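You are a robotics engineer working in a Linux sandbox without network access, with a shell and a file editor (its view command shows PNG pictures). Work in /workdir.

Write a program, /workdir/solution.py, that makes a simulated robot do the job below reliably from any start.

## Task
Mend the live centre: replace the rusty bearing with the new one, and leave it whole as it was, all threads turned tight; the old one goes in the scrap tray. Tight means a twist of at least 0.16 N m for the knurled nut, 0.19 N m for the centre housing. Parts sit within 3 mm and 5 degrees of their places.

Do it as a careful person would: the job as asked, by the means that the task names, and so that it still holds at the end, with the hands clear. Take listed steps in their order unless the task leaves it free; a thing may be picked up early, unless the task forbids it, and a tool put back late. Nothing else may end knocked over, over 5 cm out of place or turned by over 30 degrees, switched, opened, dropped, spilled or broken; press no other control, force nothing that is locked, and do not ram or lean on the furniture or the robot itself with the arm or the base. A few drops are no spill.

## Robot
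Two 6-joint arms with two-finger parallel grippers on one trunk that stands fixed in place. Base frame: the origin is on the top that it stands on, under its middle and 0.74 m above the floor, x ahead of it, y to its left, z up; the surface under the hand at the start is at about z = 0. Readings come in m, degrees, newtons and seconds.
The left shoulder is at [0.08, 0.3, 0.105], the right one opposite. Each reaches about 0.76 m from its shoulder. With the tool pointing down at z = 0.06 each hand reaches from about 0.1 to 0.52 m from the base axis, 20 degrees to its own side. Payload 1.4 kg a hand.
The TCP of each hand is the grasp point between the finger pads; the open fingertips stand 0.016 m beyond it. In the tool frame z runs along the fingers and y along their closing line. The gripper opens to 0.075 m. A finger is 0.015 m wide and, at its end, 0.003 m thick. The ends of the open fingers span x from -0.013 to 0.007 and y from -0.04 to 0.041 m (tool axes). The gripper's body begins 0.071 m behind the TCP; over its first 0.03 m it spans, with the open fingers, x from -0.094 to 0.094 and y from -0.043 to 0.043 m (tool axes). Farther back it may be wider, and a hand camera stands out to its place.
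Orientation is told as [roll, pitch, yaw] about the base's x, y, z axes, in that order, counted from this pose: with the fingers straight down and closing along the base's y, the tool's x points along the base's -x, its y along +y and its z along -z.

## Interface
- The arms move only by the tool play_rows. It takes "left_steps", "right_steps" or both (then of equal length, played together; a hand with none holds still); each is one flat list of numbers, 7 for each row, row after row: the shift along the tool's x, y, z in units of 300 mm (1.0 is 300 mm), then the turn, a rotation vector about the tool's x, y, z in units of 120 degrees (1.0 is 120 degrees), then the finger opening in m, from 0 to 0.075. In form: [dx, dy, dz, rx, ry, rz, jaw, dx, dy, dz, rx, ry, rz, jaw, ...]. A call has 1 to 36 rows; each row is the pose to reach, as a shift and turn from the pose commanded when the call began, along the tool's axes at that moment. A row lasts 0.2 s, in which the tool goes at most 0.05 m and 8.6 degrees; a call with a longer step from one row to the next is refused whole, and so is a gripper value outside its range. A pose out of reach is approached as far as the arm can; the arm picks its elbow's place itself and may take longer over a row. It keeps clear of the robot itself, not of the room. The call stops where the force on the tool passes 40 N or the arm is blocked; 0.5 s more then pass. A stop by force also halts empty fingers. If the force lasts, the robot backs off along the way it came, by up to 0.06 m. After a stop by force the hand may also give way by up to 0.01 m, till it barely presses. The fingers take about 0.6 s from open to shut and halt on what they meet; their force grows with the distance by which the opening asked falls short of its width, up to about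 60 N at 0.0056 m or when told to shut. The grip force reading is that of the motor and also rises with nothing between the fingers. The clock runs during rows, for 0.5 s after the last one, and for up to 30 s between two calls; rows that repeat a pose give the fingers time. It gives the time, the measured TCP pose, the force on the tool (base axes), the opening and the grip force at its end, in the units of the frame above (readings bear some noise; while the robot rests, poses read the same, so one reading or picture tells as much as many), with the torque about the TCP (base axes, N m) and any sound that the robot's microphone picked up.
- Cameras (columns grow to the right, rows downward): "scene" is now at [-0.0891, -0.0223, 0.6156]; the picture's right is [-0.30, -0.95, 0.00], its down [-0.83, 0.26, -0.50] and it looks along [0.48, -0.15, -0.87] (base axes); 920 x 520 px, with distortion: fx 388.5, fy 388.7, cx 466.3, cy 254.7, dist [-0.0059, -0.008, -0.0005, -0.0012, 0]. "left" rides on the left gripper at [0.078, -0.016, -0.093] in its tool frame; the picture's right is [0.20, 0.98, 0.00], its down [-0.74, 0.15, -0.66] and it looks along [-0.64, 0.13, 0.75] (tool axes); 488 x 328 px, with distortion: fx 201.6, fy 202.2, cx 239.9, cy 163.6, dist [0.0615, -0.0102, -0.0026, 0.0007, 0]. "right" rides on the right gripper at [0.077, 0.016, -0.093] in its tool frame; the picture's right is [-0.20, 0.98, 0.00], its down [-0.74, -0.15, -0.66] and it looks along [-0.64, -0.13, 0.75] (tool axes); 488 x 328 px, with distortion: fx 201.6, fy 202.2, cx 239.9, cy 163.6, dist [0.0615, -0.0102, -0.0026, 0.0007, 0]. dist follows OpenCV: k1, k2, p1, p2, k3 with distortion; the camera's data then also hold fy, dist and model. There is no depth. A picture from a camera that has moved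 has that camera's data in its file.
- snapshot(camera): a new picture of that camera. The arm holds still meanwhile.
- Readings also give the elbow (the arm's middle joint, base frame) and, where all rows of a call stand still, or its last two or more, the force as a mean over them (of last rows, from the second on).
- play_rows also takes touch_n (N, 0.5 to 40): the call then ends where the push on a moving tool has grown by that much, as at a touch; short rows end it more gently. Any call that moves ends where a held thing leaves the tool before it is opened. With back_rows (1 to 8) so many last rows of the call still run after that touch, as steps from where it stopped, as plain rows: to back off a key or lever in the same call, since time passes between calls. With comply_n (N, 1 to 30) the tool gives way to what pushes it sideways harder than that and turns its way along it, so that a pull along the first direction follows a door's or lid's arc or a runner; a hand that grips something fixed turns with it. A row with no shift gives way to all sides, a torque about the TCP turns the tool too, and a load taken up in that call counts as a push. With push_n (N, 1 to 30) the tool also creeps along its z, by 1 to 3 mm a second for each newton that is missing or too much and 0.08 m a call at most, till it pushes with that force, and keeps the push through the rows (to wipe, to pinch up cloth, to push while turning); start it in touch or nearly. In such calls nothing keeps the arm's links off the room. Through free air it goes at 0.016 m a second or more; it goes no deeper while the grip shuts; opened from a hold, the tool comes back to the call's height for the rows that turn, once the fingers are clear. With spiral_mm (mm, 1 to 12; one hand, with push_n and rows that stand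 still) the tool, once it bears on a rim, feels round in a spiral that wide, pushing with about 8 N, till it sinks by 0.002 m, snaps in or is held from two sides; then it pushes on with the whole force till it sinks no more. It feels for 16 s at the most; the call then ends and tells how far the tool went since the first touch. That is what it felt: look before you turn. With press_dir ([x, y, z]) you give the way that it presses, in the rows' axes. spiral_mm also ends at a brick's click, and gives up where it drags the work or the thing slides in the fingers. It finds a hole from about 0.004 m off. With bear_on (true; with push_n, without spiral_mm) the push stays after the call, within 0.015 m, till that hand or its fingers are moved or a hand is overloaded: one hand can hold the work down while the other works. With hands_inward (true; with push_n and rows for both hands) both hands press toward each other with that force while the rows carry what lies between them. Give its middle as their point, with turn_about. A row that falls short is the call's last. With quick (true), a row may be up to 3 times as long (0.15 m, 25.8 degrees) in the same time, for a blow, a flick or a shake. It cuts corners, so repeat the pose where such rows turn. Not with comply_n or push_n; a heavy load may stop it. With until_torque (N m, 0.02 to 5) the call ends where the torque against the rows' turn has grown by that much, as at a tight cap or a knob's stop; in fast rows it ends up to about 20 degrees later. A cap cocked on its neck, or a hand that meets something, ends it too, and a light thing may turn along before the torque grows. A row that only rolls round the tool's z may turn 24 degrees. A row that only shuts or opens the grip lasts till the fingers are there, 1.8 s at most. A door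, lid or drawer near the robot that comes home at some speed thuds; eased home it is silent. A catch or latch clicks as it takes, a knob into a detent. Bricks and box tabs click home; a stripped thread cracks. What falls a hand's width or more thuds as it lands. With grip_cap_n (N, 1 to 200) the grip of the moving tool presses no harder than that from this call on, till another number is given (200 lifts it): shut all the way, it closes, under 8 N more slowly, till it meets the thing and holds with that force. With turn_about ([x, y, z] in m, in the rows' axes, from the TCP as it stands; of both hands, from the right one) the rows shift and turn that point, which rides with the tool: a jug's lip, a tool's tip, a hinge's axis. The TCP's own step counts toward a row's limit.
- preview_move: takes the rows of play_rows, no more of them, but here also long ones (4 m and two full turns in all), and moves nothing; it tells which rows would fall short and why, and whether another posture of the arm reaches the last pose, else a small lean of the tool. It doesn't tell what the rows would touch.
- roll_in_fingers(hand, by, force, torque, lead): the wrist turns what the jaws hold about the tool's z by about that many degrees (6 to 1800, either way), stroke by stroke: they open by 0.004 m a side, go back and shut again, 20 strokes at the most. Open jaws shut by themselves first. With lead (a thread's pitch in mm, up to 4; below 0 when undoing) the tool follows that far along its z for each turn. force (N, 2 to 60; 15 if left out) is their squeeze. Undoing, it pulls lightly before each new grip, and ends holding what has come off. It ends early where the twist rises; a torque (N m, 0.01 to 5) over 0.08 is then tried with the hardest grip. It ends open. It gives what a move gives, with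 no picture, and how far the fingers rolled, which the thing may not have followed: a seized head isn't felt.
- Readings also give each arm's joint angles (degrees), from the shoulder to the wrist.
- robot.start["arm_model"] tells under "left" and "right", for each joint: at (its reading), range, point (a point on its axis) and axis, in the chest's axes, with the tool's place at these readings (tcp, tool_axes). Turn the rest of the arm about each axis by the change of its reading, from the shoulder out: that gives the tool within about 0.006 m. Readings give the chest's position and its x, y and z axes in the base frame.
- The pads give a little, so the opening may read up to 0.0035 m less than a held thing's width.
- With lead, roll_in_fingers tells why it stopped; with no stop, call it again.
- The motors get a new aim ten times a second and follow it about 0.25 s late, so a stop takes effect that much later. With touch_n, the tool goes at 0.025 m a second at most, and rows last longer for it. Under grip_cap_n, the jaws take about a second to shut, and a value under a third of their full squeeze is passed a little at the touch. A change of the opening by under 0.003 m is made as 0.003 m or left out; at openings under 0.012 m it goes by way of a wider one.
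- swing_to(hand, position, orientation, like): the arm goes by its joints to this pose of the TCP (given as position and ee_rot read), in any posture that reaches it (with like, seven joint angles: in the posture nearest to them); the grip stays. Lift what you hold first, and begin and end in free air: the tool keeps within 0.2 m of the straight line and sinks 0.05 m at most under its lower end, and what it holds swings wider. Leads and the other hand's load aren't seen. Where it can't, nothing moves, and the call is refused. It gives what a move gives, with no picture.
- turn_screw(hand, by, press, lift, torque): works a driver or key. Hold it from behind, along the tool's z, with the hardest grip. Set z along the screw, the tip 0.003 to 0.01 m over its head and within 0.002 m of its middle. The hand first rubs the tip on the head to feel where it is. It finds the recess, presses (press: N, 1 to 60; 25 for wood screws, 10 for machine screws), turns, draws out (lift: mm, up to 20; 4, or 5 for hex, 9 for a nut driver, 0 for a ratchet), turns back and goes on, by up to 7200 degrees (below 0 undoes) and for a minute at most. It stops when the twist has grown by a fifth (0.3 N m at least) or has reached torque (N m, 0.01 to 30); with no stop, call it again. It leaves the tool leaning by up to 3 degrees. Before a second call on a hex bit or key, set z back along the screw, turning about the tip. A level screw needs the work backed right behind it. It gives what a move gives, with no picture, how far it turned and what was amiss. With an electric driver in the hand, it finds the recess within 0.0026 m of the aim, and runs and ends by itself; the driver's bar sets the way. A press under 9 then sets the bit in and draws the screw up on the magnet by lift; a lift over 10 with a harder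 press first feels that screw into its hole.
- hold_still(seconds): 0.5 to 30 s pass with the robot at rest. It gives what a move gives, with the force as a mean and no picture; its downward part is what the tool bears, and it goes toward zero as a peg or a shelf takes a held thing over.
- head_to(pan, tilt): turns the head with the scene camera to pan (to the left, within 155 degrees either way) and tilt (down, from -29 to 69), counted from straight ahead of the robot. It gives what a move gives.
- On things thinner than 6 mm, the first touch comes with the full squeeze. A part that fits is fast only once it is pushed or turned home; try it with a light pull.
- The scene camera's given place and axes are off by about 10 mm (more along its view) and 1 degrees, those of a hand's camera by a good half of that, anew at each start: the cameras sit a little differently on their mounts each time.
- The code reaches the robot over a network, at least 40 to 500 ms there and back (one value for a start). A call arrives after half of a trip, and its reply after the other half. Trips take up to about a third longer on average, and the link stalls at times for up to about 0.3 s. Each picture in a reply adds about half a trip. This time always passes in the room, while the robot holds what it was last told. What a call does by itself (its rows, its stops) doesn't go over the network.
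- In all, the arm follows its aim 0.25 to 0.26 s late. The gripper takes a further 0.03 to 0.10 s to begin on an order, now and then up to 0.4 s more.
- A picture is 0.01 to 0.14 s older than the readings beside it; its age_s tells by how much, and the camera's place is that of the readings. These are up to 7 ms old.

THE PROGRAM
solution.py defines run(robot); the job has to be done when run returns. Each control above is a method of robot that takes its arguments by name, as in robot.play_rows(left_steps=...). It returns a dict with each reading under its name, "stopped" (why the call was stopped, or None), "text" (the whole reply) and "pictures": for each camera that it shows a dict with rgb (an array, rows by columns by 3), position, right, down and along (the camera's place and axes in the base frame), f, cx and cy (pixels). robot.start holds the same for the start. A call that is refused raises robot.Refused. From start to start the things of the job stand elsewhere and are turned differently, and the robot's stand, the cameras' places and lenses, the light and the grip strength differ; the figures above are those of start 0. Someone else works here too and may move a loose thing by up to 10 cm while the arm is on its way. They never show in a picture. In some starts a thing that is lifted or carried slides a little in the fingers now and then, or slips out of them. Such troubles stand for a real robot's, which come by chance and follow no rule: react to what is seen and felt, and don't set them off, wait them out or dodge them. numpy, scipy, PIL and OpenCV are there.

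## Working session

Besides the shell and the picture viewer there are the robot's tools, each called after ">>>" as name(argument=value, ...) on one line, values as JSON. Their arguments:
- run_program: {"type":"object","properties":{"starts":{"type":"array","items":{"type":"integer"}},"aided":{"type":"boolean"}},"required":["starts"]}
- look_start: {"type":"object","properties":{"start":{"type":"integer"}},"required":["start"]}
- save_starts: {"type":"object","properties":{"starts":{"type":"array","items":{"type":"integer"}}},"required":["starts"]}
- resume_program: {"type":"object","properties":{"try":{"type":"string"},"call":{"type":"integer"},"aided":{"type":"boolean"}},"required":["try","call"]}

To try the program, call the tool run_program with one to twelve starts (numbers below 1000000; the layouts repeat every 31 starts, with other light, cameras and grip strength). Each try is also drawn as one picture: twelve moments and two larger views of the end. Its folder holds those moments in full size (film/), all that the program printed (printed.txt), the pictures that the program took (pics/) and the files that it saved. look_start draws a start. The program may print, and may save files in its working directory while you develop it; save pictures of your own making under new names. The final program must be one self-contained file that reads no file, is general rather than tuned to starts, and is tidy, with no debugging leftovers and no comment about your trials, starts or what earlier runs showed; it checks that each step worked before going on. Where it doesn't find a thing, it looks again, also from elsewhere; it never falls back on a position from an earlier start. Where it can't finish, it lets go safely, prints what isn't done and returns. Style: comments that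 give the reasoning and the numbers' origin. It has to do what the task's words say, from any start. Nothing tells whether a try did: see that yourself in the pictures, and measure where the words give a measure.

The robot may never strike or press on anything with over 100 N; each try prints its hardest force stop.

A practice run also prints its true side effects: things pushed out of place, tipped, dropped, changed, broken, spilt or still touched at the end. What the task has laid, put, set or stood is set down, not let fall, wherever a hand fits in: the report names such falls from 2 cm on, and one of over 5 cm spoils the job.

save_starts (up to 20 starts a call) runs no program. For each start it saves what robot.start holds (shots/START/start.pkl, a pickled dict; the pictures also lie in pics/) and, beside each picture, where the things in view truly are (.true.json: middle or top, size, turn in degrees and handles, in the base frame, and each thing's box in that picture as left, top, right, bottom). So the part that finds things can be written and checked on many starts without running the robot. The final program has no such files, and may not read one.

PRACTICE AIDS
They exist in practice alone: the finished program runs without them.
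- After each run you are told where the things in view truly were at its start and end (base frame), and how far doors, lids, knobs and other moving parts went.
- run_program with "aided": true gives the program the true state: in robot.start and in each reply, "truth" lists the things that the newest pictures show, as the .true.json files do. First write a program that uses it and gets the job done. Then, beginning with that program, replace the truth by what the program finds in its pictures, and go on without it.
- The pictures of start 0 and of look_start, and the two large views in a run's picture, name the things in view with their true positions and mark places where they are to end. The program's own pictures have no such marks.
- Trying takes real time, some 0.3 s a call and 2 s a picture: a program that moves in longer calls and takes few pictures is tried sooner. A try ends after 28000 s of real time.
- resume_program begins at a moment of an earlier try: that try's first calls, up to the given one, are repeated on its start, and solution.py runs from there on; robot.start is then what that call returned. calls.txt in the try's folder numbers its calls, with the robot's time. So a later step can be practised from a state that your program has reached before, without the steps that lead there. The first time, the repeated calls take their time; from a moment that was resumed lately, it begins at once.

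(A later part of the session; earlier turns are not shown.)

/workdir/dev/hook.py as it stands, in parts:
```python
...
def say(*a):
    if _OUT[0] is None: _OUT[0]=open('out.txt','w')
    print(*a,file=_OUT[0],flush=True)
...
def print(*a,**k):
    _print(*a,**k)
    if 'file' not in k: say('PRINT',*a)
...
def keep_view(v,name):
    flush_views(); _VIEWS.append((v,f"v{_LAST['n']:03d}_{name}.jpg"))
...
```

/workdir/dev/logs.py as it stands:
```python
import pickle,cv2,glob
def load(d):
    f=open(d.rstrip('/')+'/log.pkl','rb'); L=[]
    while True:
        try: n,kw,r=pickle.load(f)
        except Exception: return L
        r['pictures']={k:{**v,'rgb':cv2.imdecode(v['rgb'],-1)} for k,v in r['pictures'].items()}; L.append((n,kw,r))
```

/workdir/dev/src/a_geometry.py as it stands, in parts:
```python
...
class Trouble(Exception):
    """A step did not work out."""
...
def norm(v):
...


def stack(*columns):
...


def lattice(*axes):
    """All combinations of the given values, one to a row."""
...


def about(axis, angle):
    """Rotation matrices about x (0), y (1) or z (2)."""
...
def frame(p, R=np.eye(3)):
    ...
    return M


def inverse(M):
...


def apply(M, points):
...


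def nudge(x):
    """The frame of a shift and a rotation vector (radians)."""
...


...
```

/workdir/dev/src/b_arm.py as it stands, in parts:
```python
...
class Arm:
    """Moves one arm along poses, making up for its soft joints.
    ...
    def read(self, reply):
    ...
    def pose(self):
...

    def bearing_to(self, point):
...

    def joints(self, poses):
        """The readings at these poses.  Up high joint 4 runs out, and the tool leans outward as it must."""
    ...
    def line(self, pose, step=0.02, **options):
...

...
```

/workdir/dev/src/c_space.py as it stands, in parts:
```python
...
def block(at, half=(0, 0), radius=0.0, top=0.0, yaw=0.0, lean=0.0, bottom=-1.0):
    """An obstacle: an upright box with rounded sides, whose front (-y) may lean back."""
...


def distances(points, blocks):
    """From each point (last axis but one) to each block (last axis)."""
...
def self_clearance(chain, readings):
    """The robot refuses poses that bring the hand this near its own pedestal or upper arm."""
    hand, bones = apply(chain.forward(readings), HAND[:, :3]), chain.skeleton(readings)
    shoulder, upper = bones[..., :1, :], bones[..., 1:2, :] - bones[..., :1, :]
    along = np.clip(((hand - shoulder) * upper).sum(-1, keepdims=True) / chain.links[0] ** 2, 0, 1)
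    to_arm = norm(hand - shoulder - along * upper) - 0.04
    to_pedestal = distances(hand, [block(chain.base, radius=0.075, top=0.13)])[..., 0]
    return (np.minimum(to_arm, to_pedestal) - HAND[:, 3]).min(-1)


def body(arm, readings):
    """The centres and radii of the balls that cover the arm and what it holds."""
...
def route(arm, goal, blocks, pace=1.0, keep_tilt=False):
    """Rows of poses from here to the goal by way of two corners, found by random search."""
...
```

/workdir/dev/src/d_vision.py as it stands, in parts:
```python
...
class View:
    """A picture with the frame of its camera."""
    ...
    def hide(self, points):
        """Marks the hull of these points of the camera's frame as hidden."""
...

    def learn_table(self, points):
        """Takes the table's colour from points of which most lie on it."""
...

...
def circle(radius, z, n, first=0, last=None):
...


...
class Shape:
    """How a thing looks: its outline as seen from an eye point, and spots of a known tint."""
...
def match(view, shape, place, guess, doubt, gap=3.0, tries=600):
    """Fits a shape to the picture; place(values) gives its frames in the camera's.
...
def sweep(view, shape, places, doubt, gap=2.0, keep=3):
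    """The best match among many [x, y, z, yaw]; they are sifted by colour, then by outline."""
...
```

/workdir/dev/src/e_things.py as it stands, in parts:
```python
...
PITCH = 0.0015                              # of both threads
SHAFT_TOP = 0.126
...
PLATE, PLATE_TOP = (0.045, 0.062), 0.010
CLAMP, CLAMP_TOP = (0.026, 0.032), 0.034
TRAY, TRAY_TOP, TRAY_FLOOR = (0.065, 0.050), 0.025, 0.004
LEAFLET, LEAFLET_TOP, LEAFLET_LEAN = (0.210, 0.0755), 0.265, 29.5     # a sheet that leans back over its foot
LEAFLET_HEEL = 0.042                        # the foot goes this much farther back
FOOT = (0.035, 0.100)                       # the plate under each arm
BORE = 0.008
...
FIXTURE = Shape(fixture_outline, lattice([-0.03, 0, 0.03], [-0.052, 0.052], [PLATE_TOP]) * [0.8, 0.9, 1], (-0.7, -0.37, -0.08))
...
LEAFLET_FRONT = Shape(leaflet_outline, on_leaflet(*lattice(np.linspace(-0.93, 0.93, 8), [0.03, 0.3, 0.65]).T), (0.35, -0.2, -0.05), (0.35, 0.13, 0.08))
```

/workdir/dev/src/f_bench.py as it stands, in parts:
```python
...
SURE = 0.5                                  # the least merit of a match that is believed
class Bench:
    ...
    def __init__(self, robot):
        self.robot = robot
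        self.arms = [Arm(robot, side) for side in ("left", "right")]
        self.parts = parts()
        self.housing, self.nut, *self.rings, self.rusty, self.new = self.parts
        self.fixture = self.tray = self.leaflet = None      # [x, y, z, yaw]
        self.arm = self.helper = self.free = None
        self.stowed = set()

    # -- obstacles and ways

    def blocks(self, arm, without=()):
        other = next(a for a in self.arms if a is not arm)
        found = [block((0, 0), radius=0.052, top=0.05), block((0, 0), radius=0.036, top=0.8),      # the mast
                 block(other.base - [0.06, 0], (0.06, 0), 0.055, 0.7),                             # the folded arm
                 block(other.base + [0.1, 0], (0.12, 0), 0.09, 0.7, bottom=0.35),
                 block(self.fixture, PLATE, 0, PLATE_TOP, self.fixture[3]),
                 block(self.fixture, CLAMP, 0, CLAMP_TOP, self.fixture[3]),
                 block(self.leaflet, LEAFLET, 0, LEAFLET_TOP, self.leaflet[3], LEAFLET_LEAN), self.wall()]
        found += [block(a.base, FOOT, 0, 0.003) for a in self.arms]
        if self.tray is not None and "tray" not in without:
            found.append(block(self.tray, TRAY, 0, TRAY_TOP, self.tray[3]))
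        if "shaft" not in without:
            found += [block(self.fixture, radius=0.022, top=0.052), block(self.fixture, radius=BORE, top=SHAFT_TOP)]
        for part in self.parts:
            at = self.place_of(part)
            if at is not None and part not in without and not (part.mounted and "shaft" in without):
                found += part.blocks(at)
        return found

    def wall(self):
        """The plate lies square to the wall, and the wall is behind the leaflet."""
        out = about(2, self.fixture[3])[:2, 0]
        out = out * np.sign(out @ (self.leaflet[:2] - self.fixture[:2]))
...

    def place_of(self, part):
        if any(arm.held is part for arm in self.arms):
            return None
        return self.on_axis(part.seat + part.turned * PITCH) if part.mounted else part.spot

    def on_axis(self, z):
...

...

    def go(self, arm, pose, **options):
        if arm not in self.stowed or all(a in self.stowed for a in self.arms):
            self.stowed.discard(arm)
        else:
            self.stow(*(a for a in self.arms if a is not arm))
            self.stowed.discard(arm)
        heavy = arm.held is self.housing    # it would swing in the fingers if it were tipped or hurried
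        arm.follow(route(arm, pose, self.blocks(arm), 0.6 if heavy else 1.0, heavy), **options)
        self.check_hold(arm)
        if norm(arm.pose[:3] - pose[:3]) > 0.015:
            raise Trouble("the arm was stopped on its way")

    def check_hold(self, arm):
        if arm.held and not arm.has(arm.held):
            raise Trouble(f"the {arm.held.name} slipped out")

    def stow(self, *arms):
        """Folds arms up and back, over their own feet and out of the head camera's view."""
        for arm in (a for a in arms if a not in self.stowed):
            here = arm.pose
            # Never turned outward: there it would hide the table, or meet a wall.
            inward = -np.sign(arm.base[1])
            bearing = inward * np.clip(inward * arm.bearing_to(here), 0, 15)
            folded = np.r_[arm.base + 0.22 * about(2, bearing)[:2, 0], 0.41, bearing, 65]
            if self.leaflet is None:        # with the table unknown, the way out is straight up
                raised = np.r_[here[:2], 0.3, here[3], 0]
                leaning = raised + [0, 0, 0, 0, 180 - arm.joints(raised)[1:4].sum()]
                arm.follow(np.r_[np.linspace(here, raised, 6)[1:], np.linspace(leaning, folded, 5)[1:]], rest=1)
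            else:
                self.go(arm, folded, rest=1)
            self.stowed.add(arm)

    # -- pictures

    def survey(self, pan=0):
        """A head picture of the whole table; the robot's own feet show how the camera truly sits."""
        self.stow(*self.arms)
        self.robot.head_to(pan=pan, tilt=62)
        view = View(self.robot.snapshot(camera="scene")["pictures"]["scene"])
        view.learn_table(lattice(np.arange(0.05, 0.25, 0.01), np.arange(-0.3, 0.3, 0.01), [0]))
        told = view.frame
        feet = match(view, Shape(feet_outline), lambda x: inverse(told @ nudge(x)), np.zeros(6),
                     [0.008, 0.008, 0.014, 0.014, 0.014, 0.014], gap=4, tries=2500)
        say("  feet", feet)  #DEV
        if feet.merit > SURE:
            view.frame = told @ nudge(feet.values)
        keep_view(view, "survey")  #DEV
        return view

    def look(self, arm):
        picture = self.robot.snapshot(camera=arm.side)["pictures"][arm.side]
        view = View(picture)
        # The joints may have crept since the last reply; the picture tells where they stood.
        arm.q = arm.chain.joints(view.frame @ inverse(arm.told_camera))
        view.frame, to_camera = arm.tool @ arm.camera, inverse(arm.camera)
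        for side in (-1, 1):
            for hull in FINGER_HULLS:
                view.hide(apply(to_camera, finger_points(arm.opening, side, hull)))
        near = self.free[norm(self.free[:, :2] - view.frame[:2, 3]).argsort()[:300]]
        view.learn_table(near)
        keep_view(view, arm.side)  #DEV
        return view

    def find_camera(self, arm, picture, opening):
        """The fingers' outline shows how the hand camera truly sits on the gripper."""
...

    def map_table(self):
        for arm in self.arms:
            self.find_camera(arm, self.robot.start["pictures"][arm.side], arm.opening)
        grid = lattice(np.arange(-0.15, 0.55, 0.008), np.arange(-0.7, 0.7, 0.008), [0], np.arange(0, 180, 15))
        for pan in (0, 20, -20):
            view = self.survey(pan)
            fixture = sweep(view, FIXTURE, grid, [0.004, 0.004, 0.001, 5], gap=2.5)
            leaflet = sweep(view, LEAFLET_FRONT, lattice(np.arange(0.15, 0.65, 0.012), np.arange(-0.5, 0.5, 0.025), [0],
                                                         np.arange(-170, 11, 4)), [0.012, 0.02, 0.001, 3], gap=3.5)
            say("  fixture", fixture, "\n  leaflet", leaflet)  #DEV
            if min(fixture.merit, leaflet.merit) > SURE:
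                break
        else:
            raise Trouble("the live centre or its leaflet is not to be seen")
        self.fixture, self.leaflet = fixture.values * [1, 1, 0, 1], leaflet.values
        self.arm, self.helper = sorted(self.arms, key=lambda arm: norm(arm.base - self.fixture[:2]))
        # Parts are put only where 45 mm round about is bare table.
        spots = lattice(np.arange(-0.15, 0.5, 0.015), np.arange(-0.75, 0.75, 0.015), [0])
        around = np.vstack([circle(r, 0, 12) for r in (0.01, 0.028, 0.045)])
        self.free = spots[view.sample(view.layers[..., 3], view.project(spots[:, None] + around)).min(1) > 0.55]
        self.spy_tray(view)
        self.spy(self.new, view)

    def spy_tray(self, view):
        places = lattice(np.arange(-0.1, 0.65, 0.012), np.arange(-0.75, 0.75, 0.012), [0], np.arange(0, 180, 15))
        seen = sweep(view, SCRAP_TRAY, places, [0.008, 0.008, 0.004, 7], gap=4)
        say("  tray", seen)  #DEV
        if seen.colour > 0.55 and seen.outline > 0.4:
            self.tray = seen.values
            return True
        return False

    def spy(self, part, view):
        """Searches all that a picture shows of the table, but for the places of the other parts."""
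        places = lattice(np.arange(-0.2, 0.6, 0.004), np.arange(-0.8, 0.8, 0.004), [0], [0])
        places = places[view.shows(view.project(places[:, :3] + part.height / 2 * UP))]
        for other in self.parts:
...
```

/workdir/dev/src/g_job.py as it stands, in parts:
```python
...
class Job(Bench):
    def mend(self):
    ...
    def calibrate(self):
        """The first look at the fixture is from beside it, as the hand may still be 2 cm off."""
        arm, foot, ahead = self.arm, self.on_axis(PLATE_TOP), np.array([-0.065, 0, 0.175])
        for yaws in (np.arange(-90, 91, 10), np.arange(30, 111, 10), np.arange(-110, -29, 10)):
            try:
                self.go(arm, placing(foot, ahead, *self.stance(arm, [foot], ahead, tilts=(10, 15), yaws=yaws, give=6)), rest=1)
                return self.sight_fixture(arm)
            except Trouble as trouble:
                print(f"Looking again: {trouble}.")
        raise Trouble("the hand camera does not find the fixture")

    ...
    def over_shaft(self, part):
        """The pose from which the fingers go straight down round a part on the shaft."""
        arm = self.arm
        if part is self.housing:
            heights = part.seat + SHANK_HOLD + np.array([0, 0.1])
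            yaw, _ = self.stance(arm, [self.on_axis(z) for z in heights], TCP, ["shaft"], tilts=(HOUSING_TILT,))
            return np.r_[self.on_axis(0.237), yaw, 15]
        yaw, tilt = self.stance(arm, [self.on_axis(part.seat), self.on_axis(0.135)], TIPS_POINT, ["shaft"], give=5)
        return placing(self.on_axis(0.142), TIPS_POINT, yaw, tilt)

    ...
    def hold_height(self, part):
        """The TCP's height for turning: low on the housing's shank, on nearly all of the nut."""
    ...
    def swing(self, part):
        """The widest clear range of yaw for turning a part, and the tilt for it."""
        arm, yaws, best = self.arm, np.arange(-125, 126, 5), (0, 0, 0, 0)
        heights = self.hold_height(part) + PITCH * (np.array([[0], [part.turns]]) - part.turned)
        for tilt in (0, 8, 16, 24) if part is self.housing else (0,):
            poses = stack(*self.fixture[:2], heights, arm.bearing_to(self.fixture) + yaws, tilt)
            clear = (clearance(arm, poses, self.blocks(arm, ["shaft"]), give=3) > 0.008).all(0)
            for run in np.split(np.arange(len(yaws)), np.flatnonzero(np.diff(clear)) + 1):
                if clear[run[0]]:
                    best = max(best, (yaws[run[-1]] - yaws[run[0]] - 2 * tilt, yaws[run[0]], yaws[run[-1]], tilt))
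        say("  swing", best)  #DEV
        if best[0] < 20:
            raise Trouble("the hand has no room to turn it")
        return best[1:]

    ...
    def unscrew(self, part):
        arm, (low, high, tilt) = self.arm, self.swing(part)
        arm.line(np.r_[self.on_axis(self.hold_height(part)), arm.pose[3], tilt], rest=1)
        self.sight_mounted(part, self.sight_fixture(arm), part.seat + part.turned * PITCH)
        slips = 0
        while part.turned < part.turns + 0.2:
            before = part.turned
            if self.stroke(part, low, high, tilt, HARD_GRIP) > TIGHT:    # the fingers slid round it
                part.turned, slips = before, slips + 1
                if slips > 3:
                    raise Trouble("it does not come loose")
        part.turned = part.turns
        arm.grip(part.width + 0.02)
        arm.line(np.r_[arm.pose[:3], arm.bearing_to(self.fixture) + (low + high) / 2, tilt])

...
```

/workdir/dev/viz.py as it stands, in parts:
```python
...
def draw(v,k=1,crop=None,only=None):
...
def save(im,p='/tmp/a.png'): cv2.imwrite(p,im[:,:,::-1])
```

```bash
cd /workdir; cat > dev/ed.py <<'E'
def sub(f,a,b):
    p='/workdir/dev/src/'+f; s=open(p).read(); assert s.count(a)==1,(f,a,s.count(a)); open(p,'w').write(s.replace(a,b))
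def between(f,a,b,new):
    p='/workdir/dev/src/'+f; s=open(p).read(); assert s.count(a)==1,(f,a,s.count(a)); i=s.index(a); j=s.index(b,i) if b else len(s); open(p,'w').write(s[:i]+new+s[j:])
E
cat > /tmp/t8.py <<'E'
import sys,glob,pickle,json,time; sys.path[:0]=['/workdir/dev','/workdir/dev/src']
from g_job import *
np.set_printoptions(precision=1,suppress=True,linewidth=200)
class R: pass
grid = lattice(np.arange(-0.15, 0.55, 0.008), np.arange(-0.7, 0.7, 0.008), [0], np.arange(0, 180, 15))
for k in range(40):
    r=R(); r.start=pickle.load(open(f'shots/{k}/start.pkl','rb')); T={t['name']:t for t in json.load(open(f'shots/{k}/pics/000_scene.true.json'))['things']}
    view=View(r.start['pictures']['scene']); view.learn_table(np.vstack([circle(r,0,25,-110,110) for r in (0.07,0.085,0.1)]))
    for side in ('left','right'):
        a=Arm(r,side)
        for c,rad in zip(*body(a,a.q)): view.hide(apply(inverse(view.frame),c+1.1*rad*np.r_[np.eye(3),-np.eye(3),0.58*lattice(*[[-1,1]]*3)]))
    told=view.frame
    feet = match(view, Shape(feet_outline), lambda x: inverse(told @ nudge(x)), np.zeros(6),[0.008, 0.008, 0.014, 0.014, 0.014, 0.014], gap=4, tries=2500)
    if feet.merit>SURE: view.frame=told@nudge(feet.values)
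    t=time.time()
    f = sweep(view, FIXTURE, grid, [0.004, 0.004, 0.001, 5], gap=2.5)
    l = sweep(view, LEAFLET_FRONT, lattice(np.arange(0.15, 0.65, 0.012), np.arange(-0.5, 0.5, 0.025), [0],np.arange(-170, 11, 4)), [0.012, 0.02, 0.001, 3], gap=3.5)
    tl=T['leaflet']; c=tl['centre'][:2]-0.021*about(2,tl['yaw'])[:2,1]
    print(k,'feet %.2f fix %.2f'%(feet.merit,f.merit),(f.values[:2]-T['centre housing']['centre'][:2])*1000,'leaflet',str(l)[:26],(l.values[:2]-c)*1000,round(l.values[3]-tl['yaw'],1),round(time.time()-t,1))
E
python3 /tmp/t8.py
```

```text
0 feet 1.00 fix 1.00 [0.4 0.4] leaflet [0.81: o0.81 c0.80 t0.80]  [2.9 0. ] -0.4 1.1
1 feet 1.00 fix 1.00 [ 0.6 -0. ] leaflet [0.97: o0.97 c0.98 t0.88]  [3.5 0.4] -0.5 1.1
2 feet 0.98 fix 1.00 [0.3 0.1] leaflet [0.98: o0.98 c0.98 t0.81]  [ 1.7 -0.8] -0.4 1.0
3 feet 0.98 fix 1.00 [0.4 0.3] leaflet [0.89: o0.89 c0.95 t0.87]  [3.  0.6] -0.3 1.0
4 feet 1.00 fix 1.00 [0.4 1.2] leaflet [1.00: o1.00 c0.90 t0.79]  [1.8 1.9] 0.3 0.9
5 feet 1.00 fix 1.00 [ 0.4 -0.2] leaflet [0.90: o0.90 c0.88 t0.83]  [2.8 0.1] -0.5 1.0
6 feet 1.00 fix 1.00 [0.3 0.3] leaflet [1.00: o1.00 c0.88 t0.78]  [3.1 0.3] 0.2 1.0
7 feet 1.00 fix 1.00 [0.4 0.4] leaflet [1.00: o1.00 c0.99 t0.87]  [2.7 0.1] 0.3 1.1
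8 feet 1.00 fix 1.00 [ 0.4 -0.3] leaflet [0.90: o0.90 c0.91 t0.94]  [ 1.9 -0.5] 0.2 1.0
9 feet 1.00 fix 1.00 [0.3 0.5] leaflet [0.96: o0.96 c0.96 t0.87]  [2.  0.3] -0.3 1.1
10 feet 1.00 fix 0.96 [0.1 0.4] leaflet [0.96: o0.96 c0.95 t0.83]  [1.2 0.1] -0.4 1.0
11 feet 1.00 fix 1.00 [0.4 0.1] leaflet [0.88: o0.88 c0.96 t0.81]  [5.4 1. ] -0.0 1.1
12 feet 1.00 fix 1.00 [ 0.7 -0. ] leaflet [0.90: o0.90 c0.95 t0.82]  [6.  2.2] -0.3 1.0
13 feet 1.00 fix 0.98 [0.8 0.3] leaflet [0.93: o0.93 c0.92 t0.79]  [2.4 1. ] -0.5 1.0
14 feet 1.00 fix 1.00 [ 0.7 -0.1] leaflet [0.93: o0.93 c0.95 t0.89]  [ 1.  -0.2] -0.6 1.0
15 feet 1.00 fix 0.98 [0.3 0.3] leaflet [0.86: o0.86 c0.99 t0.85]  [2.9 0.1] -0.1 1.1
16 feet 0.98 fix 1.00 [0.2 0.1] leaflet [0.93: o0.93 c0.91 t0.90]  [ 1.7 -0. ] -0.1 1.0
17 feet 1.00 fix 0.99 [ 0.7 -0.4] leaflet [0.91: o0.91 c1.00 t0.88]  [ 2.9 -0.7] 0.1 1.1
18 feet 1.00 fix 1.00 [0.3 0.2] leaflet [0.96: o0.96 c0.93 t0.84]  [1.1 0. ] 0.2 1.0
19 feet 1.00 fix 1.00 [1.1 0.1] leaflet [0.77: o0.77 c0.96 t0.86]  [1.4 1.6] -0.3 1.1
20 feet 1.00 fix 1.00 [ 0.2 -0.3] leaflet [1.00: o1.00 c0.96 t0.92]  [1.9 0. ] -0.2 1.0
21 feet 1.00 fix 1.00 [0.5 0.1] leaflet [0.98: o0.98 c0.98 t0.91]  [1.  0.5] -0.3 1.1
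22 feet 1.00 fix 1.00 [0.2 0.3] leaflet [0.97: o0.97 c0.74 t0.91]  [3.4 2.3] -0.3 1.0
23 feet 0.97 fix 1.00 [ 0.5 -0. ] leaflet [0.89: o0.89 c0.94 t0.88]  [ 2.2 -1.3] 0.8 1.1
24 feet 1.00 fix 1.00 [0.5 0.1] leaflet [0.94: o0.94 c0.93 t0.87]  [1.6 0.2] 0.1 1.0
25 feet 1.00 fix 1.00 [ 0.6 -0. ] leaflet [1.00: o1.00 c0.96 t0.88]  [ 1.2 -0.1] -0.4 1.2
26 feet 1.00 fix 1.00 [0.8 0.1] leaflet [1.00: o1.00 c0.96 t0.86]  [1.6 0.3] 0.0 1.1
27 feet 1.00 fix 1.00 [0.4 0.3] leaflet [0.97: o0.97 c0.95 t0.81]  [4.3 1.2] 0.0 1.0
28 feet 1.00 fix 1.00 [ 0.6 -0. ] leaflet [0.70: o0.70 c0.96 t0.91]  [ 2.8 -1.2] -0.4 1.0
29 feet 1.00 fix 1.00 [0.3 0.1] leaflet [1.00: o1.00 c0.95 t0.86]  [2.1 0.4] 0.3 1.1
30 feet 0.98 fix 1.00 [0.8 0. ] leaflet [0.96: o0.96 c0.94 t0.84]  [1.2 0.2] -0.3 1.1
31 feet 1.00 fix 1.00 [0.3 0.2] leaflet [0.92: o0.92 c0.76 t0.78]  [ 3.3 -0.3] -0.4 1.1
32 feet 1.00 fix 1.00 [0.6 0.2] leaflet [0.97: o0.97 c0.95 t0.88]  [3.8 0. ] -0.5 1.0
33 feet 1.00 fix 1.00 [0.2 0.4] leaflet [0.98: o0.98 c0.94 t0.84]  [ 1.5 -0.2] -0.3 1.1
34 feet 1.00 fix 1.00 [ 0.6 -0.1] leaflet [1.00: o1.00 c0.96 t0.89]  [1.3 0.3] -0.4 1.0
35 feet 1.00 fix 1.00 [1.1 0.1] leaflet [0.71: o0.71 c0.93 t0.81]  [2.9 0.2] -0.1 1.1
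36 feet 1.00 fix 1.00 [ 0.3 -0.2] leaflet [0.95: o0.95 c0.97 t0.85]  [ 1.7 -0.1] -0.5 1.0
37 feet 1.00 fix 1.00 [0.7 0.4] leaflet [1.00: o1.00 c0.91 t0.82]  [2.6 0.7] 0.2 1.1
38 feet 1.00 fix 1.00 [0.8 0.1] leaflet [0.98: o0.98 c0.93 t0.87]  [1.5 0.4] 0.2 1.0
39 feet 1.00 fix 1.00 [ 0.5 -0. ] leaflet [1.00: o1.00 c0.96 t0.93]  [ 1.6 -0.2] 0.3 1.1
```

```bash
cd /workdir; python3 - <<'E'
import sys; sys.path.insert(0,'dev')
from ed import *
sub('c_space.py','radius=0.075, top=0.13','radius=0.078, top=0.13')
between('f_bench.py','        self.fixture = self.tray = self.leaflet = None','    def place_of','''        self.fixture = self.tray = self.leaflet = None      # [x, y, z, yaw]
        self.arm = self.helper = self.free = self.wall = None
        self.stowed = set()

    # -- obstacles and ways

    def blocks(self, arm, without=()):
        other = next(a for a in self.arms if a is not arm)
        heel = self.leaflet[:3] + LEAFLET_HEEL * about(2, self.leaflet[3])[:, 1]
        found = [block((0, 0), radius=0.052, top=0.05), block((0, 0), radius=0.036, top=0.8),      # the mast
                 block(other.base - [0.06, 0], (0.06, 0), 0.055, 0.7),                             # the folded arm
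                 block(other.base + [0.1, 0], (0.12, 0), 0.09, 0.7, bottom=0.35),
                 block(self.fixture, PLATE, 0, PLATE_TOP, self.fixture[3]),
                 block(self.fixture, CLAMP, 0, CLAMP_TOP, self.fixture[3]),
                 block(self.leaflet, LEAFLET, 0, LEAFLET_TOP, self.leaflet[3], LEAFLET_LEAN),
                 block(heel, LEAFLET, 0, 0.003, self.leaflet[3]), self.wall]
        found += [block(a.base, FOOT, 0, 0.003) for a in self.arms]
        if self.tray is not None and "tray" not in without:
            found.append(block(self.tray, TRAY, 0, TRAY_TOP, self.tray[3]))
        if "shaft" not in without:
            found += [block(self.fixture, radius=0.022, top=0.052), block(self.fixture, radius=BORE, top=SHAFT_TOP)]
        for part in self.parts:
            at = self.place_of(part)
            if at is not None and part not in without and not (part.mounted and "shaft" in without):
                found += part.blocks(at)
        return found

''')
between('f_bench.py','    def go(self, arm, pose','    def check_hold','''    def go(self, arm, pose, **options):
        """Takes one arm to a pose, once the other is out of its way."""
        self.stow(*(other for other in self.arms if other is not arm))
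        self.stowed.discard(arm)
        self.travel(arm, pose, **options)

    def travel(self, arm, pose, **options):
        heavy = arm.held is self.housing    # it would swing in the fingers if it were tipped or hurried
        arm.follow(route(arm, pose, self.blocks(arm), 0.6 if heavy else 1.0, heavy), **options)
        self.check_hold(arm)
        if norm(arm.pose[:3] - pose[:3]) > 0.015:
            raise Trouble("the arm was stopped on its way")

''')
between('f_bench.py','    def stow(self','    def look(self','''    def stow(self, *arms):
        """Folds arms up and back, over their own feet and out of the head camera's view."""
        for arm in (a for a in arms if a not in self.stowed):
            # Never turned outward: there it would hide the table, or meet a wall.
            inward = -np.sign(arm.base[1])
            bearing = inward * np.clip(inward * arm.bearing_to(arm.pose), 0, 15)
            self.travel(arm, np.r_[arm.base + 0.22 * about(2, bearing)[:2, 0], 0.41, bearing, 65], jaw=min(arm.jaw, 0.04), rest=1)
            self.stowed.add(arm)

    # -- pictures

    def head_view(self, picture):
        """The robot's own feet show how the head camera truly sits."""
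        view = View(picture)
        view.learn_table(np.vstack([circle(r, 0, 25, -110, 110) for r in (0.07, 0.085, 0.1)]))     # round the mast
        for arm in self.arms:
            for centre, radius in zip(*body(arm, arm.q)):
                view.hide(apply(inverse(view.frame), centre + 0.7 * radius * lattice(*[[-1, 1]] * 3)))
        told = view.frame
        feet = match(view, Shape(feet_outline), lambda x: inverse(told @ nudge(x)), np.zeros(6),
                     [0.008, 0.008, 0.014, 0.014, 0.014, 0.014], gap=4, tries=2500)
        say("  feet", feet)  #DEV
        if feet.merit > SURE:
            view.frame = told @ nudge(feet.values)
        keep_view(view, "head")  #DEV
        return view

    def head_look(self, pan=0):
        self.robot.head_to(pan=pan, tilt=62)
        return self.head_view(self.robot.snapshot(camera="scene")["pictures"]["scene"])

    def survey(self):
        """A head picture of the whole table."""
        self.stow(*self.arms)
        return self.head_look()

''')
between('f_bench.py','    def map_table(self','    def spy_tray','''    def map_table(self):
        for arm in self.arms:
            self.find_camera(arm, self.robot.start["pictures"][arm.side], arm.opening)
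        # The hands start close to the leaflet, so it is found before they move.
        if not (self.spy_work(self.head_view(self.robot.start["pictures"]["scene"]))
                or any(self.spy_work(self.head_look(pan)) for pan in (0, 25, -25, 50, -50))):
            raise Trouble("the live centre or its leaflet is not to be seen")
        # The plate lies square to the wall, which is somewhere behind the leaflet and both hands.
        out = about(2, self.fixture[3])[:, 0]
        out = out * np.sign(out @ (self.leaflet[:3] - self.fixture[:3]))
        corners = apply(frame(self.leaflet[:3], about(2, self.leaflet[3])), stack([-LEAFLET[0], LEAFLET[0]], LEAFLET[1] + LEAFLET_HEEL, 0))
        depth = max((corners @ out).max(), *((body(arm, arm.q)[0] @ out).max() + 0.06 for arm in self.arms))
        self.wall = block(out * (depth + 0.5), (0.5, 2), 0, 2, self.fixture[3])
        self.arm, self.helper = sorted(self.arms, key=lambda arm: norm(arm.base - self.fixture[:2]))
        view = self.survey()
        self.spy_work(view)
        # Parts are put only where 45 mm round about is bare table.
        spots = lattice(np.arange(-0.15, 0.5, 0.015), np.arange(-0.75, 0.75, 0.015), [0])
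        around = np.vstack([circle(r, 0, 12) for r in (0.01, 0.028, 0.045)])
        self.free = spots[view.sample(view.layers[..., 3], view.project(spots[:, None] + around)).min(1) > 0.55]
        self.spy_tray(view)
        self.spy(self.new, view)

    def spy_work(self, view):
        """Finds the fixture and the leaflet, anywhere in front of the robot."""
        places = lattice(np.arange(-0.15, 0.55, 0.008), np.arange(-0.7, 0.7, 0.008), [0], np.arange(0, 180, 15))
        fixture = sweep(view, FIXTURE, places, [0.004, 0.004, 0.001, 5], gap=2.5)
        places = lattice(np.arange(0.15, 0.65, 0.012), np.arange(-0.5, 0.5, 0.025), [0], np.arange(-170, 11, 4))
        leaflet = sweep(view, LEAFLET_FRONT, places, [0.012, 0.02, 0.001, 3], gap=3.5)
        say("  fixture", fixture, "\\n  leaflet", leaflet)  #DEV
        if min(fixture.merit, leaflet.merit) > SURE:
            self.fixture, self.leaflet = fixture.values * [1, 1, 0, 1], leaflet.values * [1, 1, 0, 1]
        return min(fixture.merit, leaflet.merit) > SURE

''')
sub('g_job.py','tilts=(10, 15), yaws=yaws, give=6)','tilts=(10, 0, 20), yaws=yaws, give=12)')
sub('g_job.py','give=3) > 0.008','give=0.5) > 0.008')
sub('g_job.py',"np.array([[0], [part.turns]]) - part.turned)","np.array([[0], [part.turns + 1]]) - part.turned)")
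sub('g_job.py','''        arm, (low, high, tilt) = self.arm, self.swing(part)
        arm.line(np.r_[self.on_axis(self.hold_height(part)), arm.pose[3], tilt], rest=1)
        self.sight_mounted(part, self.sight_fixture(arm), part.seat + part.turned * PITCH)
''','''        arm = self.arm
        arm.line(np.r_[self.on_axis(self.hold_height(part)), arm.pose[3], self.swing(part)[2]], rest=1)
        self.sight_mounted(part, self.sight_fixture(arm), part.seat + part.turned * PITCH)
        low, high, tilt = self.swing(part)
''')
E
cat > dev/dry.py <<'E'
"""Kinematic dry run of the whole job: python3 dev/dry.py [-v] starts..."""
import sys,glob,pickle,json,time,builtins,traceback; sys.path[:0]=['/workdir/dev','/workdir/dev/src']
from logs import load
V='-v' in sys.argv; 
builtins.say=(lambda *a:print(*a)) if V else (lambda *a:None); builtins.keep_view=lambda *a:None; builtins.tint_of=lambda *a:''; builtins.check_held=lambda a:None
import g_job,b_arm
from g_job import *
np.set_printoptions(precision=3,suppress=True,linewidth=200)
class Robot:
    class Refused(Exception): pass
    def __init__(s,k):
        d=sorted(glob.glob(f'/workdir/runs/017_start{k}')+glob.glob(f'/workdir/runs/019_start{k}')+glob.glob(f'/workdir/runs/020_start{k}')+glob.glob(f'/workdir/runs/02[3-9]_start{k}'))
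        for x in d[::-1]:
            L=load(x); P=[l[2] for l in L if l[0]=='snapshot' and 'scene' in l[2]['pictures']]
            if P: break
        s.start=L[0][2]; s.pic=P[0]
    def head_to(s,**k): pass
    def snapshot(s,**k): return s.pic
class FV:
    layers=np.ones((2,2,4))
    def project(s,p): return p
    def sample(s,im,p): return np.ones(len(p))
J=[None]; S={}
def follow(arm,poses,jaw=None,rest=0,load=None,**o):
    job=J[0]; poses=np.array(poses); q=arm.joints(poses); n=len(q)
    dense=np.vstack([np.linspace(a,b,5)[1:] for a,b in zip([arm.q,*q],q)])
    near=[p for p in job.parts if p.spot is not None and norm(poses[:,:2]-p.spot[:2]).min()<0.01]
    w=near+(['shaft'] if norm(poses[:,:2]-job.fixture[:2]).max()<0.03 else [])+(['tray'] if norm(poses[:,:2]-job.tray[:2]).max()<0.03 else []) if job.tray is not None else []
    bl=job.blocks(arm,w); c,r=body(arm,dense); D=distances(c,bl)-r[:,None]; k=np.unravel_index(D.argmin(),D.shape)
    sc=self_clearance(arm.chain,dense).min(); lim=np.minimum(dense-arm.chain.limits[0],arm.chain.limits[1]-dense).min(0)
    who=[f.name for f in traceback.extract_stack() if f.filename.endswith(('g_job.py','f_bench.py'))][2:] or ['stow']
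    S['rows']+=n+rest+4; S['calls']+=1
    if D.min()<0.006 or sc<0.001 or lim.min()<1.5: S['warn'].append(f"{S['step']} {'/'.join(who)} room {D.min()*1000:.0f} (start {D[0].min()*1000:.0f}) ball {k[1]} block {k[2]} self {sc*1000:.0f} lim j{lim.argmin()+1} {lim.min():.1f}")
    if job.housing.spot is not None and job.housing not in w: S['hous']=min(S['hous'],(distances(c,job.housing.blocks(job.housing.spot))-r[:,None]).min())
    arm.q=q[-1]; arm.aim=arm.q; arm.way=np.zeros(6); arm.miss=np.zeros(6)
    if jaw is not None: arm.jaw=float(np.ravel(jaw)[-1])
    if load is not None: arm.load=load
    return True
Arm.follow=follow; Arm.has=lambda s,p:s.jaw==0
def touch(s,pose,beyond=0): s.line(pose,step=0.008,rest=1); return 0.0
Arm.touch_down=touch
class Dry(Job):
    def look(s,arm): S['looks']+=1; return FV()
    def sight_fixture(s,arm): return s.look(arm)
    def sight_held(s,*a): return True
    def sight_mounted(s,part,view,z): return z
    def sight_loose(s,arm,part): s.look(arm); return True
    def spy_tray(s,view): return True if isinstance(view,FV) else Job.spy_tray(s,view)
    def start_thread(s,*a): return True
    def stroke(s,part,first,last,*a):
        s.arm.twist=0.4 if last<first and part.turned+(last-first)/360<0 else 0.05
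        return Job.stroke(s,part,first,last,*a)
    def swing(s,part):
        r=Job.swing(s,part); S['swing'][part.name[:3]]=tuple(map(int,r)); return r
    def carry(s,part,put):
        S['step']=f'{part.name}:{put.__name__}'; return Job.carry(s,part,put)
    def recover(s): raise RuntimeError('recover')
    def set_down(s,arm,part,spot,*a):
        S['spots'].append((part.name[:3],arm.side[0],*(spot[:2]*1000).round().astype(int).tolist())); Job.set_down(s,arm,part,spot,*a)
if __name__=='__main__':
  for k in [int(a) for a in sys.argv[1:] if a!='-v'] or range(31):
    S.update(rows=0,calls=0,looks=0,warn=[],step='',swing={},hous=9,spots=[]); t=time.time()
    job=J[0]=Dry(Robot(k)); g_job.print=(lambda *a: print('   ',*a) if 'is tight' not in a[0] else None)
    try: job.mend(); res='ok'
    except Exception as e: res=f"FAIL {S['step']} {e} "+' '.join(f'{f.name}:{f.lineno}' for f in traceback.extract_tb((e.__context__ or e).__traceback__))
    print(k,job.arm and job.arm.side,res,f"t~{S['rows']*0.2:.0f} calls {S['calls']} looks {S['looks']} cpu {time.time()-t:.0f} swing {S['swing']} hous {S['hous']*1000:.0f}")
    if V: print(S['spots'])
    for w in S['warn'][:(99 if V else 4)]: print('      ',w)
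E
time python3 dev/dry.py 0 1 2 3 4 5 6 7
```

```text
Looking for the scrap tray.
0 right FAIL rusty bearing:scrap 'NoneType' object is not subscriptable <module>:64 mend:21 carry:56 carry:46 scrap:170 t~263 calls 109 looks 18 cpu 8 swing {'cen': (-60, 60, 8), 'knu': (-105, 105, 0)} hous 1
       centre housing:park take_off/unscrew room 2 (start 20) ball 9 block 14 self 35 lim j4 2.6
       centre housing:park take_off/unscrew/stroke room 2 (start 2) ball 9 block 14 self 32 lim j4 3.8
       centre housing:park take_off/unscrew/stroke room 2 (start 2) ball 1 block 14 self 32 lim j4 3.7
       centre housing:park take_off/unscrew/stroke room 2 (start 2) ball 1 block 14 self 33 lim j4 3.6
1 left ok t~527 calls 231 looks 43 cpu 12 swing {'cen': (-65, 65, 8), 'knu': (-120, 120, 0)} hous 21
2 right ok t~515 calls 221 looks 43 cpu 11 swing {'cen': (-110, 110, 0), 'knu': (-125, 125, 0)} hous 25
    Rusty bearing: the hand has no room there; trying again.
3 left FAIL rusty bearing:scrap recover carry:46 scrap:171 stance:59 t~242 calls 102 looks 17 cpu 7 swing {'cen': (-125, 125, 0), 'knu': (-125, 125, 0)} hous 23
4 right ok t~516 calls 225 looks 43 cpu 11 swing {'cen': (-85, 85, 0), 'knu': (-125, 125, 0)} hous 74
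       new bearing:mount take_up room 6 (start 6) ball 21 block 10 self 11 lim j4 14.8
    Looking again: the hand has no room there.
5 right ok t~537 calls 236 looks 43 cpu 11 swing {'cen': (-60, 60, 8), 'knu': (-100, 100, 0)} hous 27
6 right ok t~518 calls 226 looks 43 cpu 11 swing {'cen': (-80, 80, 0), 'knu': (-125, 125, 0)} hous 29
7 right ok t~514 calls 226 looks 43 cpu 11 swing {'cen': (-80, 80, 0), 'knu': (-125, 125, 0)} hous 27
       new bearing:mount take_up room 3 (start 14) ball 0 block 4 self 4 lim j4 26.2
       new bearing:mount take_up room 1 (start 2) ball 1 block 4 self 4 lim j3 27.8
       new bearing:mount take_up/take room 1 (start 1) ball 1 block 4 self 4 lim j3 27.8
       new bearing:mount take_up room 1 (start 1) ball 0 block 4 self 4 lim j4 25.5
real	1m21.476s
user	1m15.031s
sys	0m8.349s
```

```bash
cd /workdir; cat > /tmp/t9.py <<'E'
import sys; sys.argv=['x']; sys.path[:0]=['/workdir/dev']
from dry import *
import viz
ims=[]
for k in range(31):
    S.update(rows=0,calls=0,looks=0,warn=[],step='',swing={},hous=9,spots=[]); job=J[0]=Dry(Robot(k)); VV=[]; log=[]
    builtins.keep_view=lambda v,n:VV.append(v); builtins.say=lambda *a:log.append(' '.join(map(str,a))[:48])
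    job.map_table()
    print(k,[l for l in log if 'tray' in l or 'spy' in l],S['warn'])
    if job.tray is None or job.new.spot is None or k==4:
        v=VV[-1]; im=viz.draw(v,1).copy(); im[v.open==0]//=2
        for p in v.project(job.free): cv2.circle(im,tuple(map(int,p)),1,(0,0,255),-1)
        ims.append(im)
viz.save(viz.grid(ims[:6],2))
E
python3 /tmp/t9.py
```

```text
0 ['  tray [0.35: o0.35 c0.42 t0.28] [0.1386, -0.479', '  spy new bearing [0.81: o0.81 c0.99 t0.94] [0.1'] []
1 ['  tray [0.95: o0.95 c1.00 t0.85] [0.2038, -0.142', '  spy new bearing [0.86: o0.86 c0.83 t0.88] [0.2'] []
2 ['  tray [0.70: o0.70 c0.55 t0.67] [0.1816, -0.422', '  spy new bearing [0.92: o0.92 c0.96 t0.95] [0.1'] []
3 ['  tray [0.97: o0.97 c0.96 t0.84] [0.2013, -0.240', '  spy new bearing [0.89: o0.89 c0.92 t0.82] [0.2'] []
4 ['  tray [1.00: o1.00 c0.99 t0.95] [0.4508, -0.381', '  spy new bearing [0.92: o0.92 c0.83 t0.90] [0.0'] []
5 ['  tray [0.97: o0.97 c0.97 t0.91] [0.1997, -0.540', '  spy new bearing [0.89: o0.89 c0.92 t0.94] [0.1'] []
6 ['  tray [0.97: o0.97 c0.99 t0.95] [0.4519, -0.382', '  spy new bearing [0.92: o0.92 c0.99 t0.87] [0.0'] []
7 ['  tray [0.82: o0.82 c0.94 t0.93] [0.4539, -0.380', '  spy new bearing [0.89: o0.89 c0.89 t0.96] [0.1'] []
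8 ['  tray [1.00: o1.00 c0.94 t0.84] [0.2017, -0.240', '  spy new bearing [0.94: o0.94 c0.86 t0.99] [0.1'] []
9 ['  tray [0.60: o0.60 c0.78 t0.89] [0.2025, -0.390', '  spy new bearing [0.94: o0.94 c0.93 t0.82] [0.1'] []
10 ['  tray [1.00: o1.00 c0.91 t0.92] [0.1485, -0.49,', '  spy new bearing [0.83: o0.83 c0.88 t0.86] [0.1'] []
11 ['  tray [0.91: o0.91 c0.97 t0.87] [0.1527, -0.490', '  spy new bearing [0.92: o0.92 c0.97 t0.97] [0.1'] []
12 ['  tray [1.00: o1.00 c0.98 t0.90] [0.2, -0.4907, ', '  spy new bearing [0.94: o0.94 c0.87 t0.96] [0.2'] []
13 ['  tray [0.97: o0.97 c0.95 t0.90] [0.1991, -0.540', '  spy new bearing [0.83: o0.83 c0.73 t0.76] [0.2'] []
14 ['  tray [1.00: o1.00 c0.93 t0.87] [0.2017, -0.240', '  spy new bearing [0.86: o0.86 c0.99 t0.99] [0.0'] []
15 ['  tray [0.67: o0.67 c0.63 t0.77] [0.1389, -0.457', '  spy new bearing [0.92: o0.92 c0.84 t0.96] [0.1'] []
16 ['  tray [0.88: o0.88 c0.76 t0.92] [0.1999, -0.39,', '  spy new bearing [0.92: o0.92 c0.89 t0.73] [0.2'] [' stow/travel room 4 (start 4) ball 12 block 6 self 71 lim j4 7.1']
17 ['  tray [0.80: o0.80 c0.81 t0.81] [0.1533, -0.491', '  spy new bearing [0.94: o0.94 c0.72 t0.79] [0.2'] []
18 ['  tray [0.78: o0.78 c0.78 t0.88] [0.2028, -0.390', '  spy new bearing [0.89: o0.89 c0.92 t0.98] [0.1'] [' stow/travel room -12 (start -12) ball 3 block 6 self 100 lim j4 3.5']
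19 ['  tray [1.00: o1.00 c0.98 t0.94] [0.4514, -0.382', '  spy new bearing [0.78: o0.78 c1.00 t0.87] [0.0'] [' stow/travel room -5 (start -5) ball 7 block 6 self 73 lim j4 2.5']
20 ['  tray [1.00: o1.00 c0.94 t0.85] [0.2032, -0.140', '  spy new bearing [0.94: o0.94 c0.89 t0.70] [0.3'] []
21 ['  tray [1.00: o1.00 c0.93 t0.86] [0.2011, -0.240', '  spy new bearing [0.92: o0.92 c0.86 t0.98] [0.1'] []
22 ['  tray [1.00: o1.00 c0.94 t0.84] [0.2027, -0.140', '  spy new bearing [0.86: o0.86 c0.96 t0.88] [0.1'] []
23 ['  tray [0.84: o0.84 c0.76 t0.80] [0.1486, -0.489', '  spy new bearing [0.78: o0.78 c0.57 t0.64] [0.2'] []
24 ['  tray [0.95: o0.95 c0.86 t0.90] [0.2002, -0.441', '  spy new bearing [0.92: o0.92 c0.87 t0.83] [0.2'] []
25 ['  tray [0.93: o0.93 c0.85 t0.89] [0.2005, -0.440', '  spy new bearing [0.94: o0.94 c0.94 t0.89] [0.2'] []
26 ['  tray [1.00: o1.00 c0.90 t0.89] [0.2012, -0.240', '  spy new bearing [0.89: o0.89 c0.89 t0.93] [0.1'] []
27 ['  tray [0.95: o0.95 c0.86 t0.89] [0.2001, -0.440', '  spy new bearing [0.92: o0.92 c0.96 t0.93] [0.1'] []
28 ['  tray [1.00: o1.00 c0.93 t0.84] [0.201, -0.2406', '  spy new bearing [0.92: o0.92 c0.94 t0.89] [0.0'] []
29 ['  tray [0.97: o0.97 c0.87 t0.90] [0.2004, -0.441', '  spy new bearing [0.97: o0.97 c0.96 t0.96] [0.1'] []
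30 ['  tray [0.97: o0.97 c1.00 t0.93] [0.3822, -0.312', '  spy new bearing [0.83: o0.83 c0.98 t0.96] [0.0'] []
```

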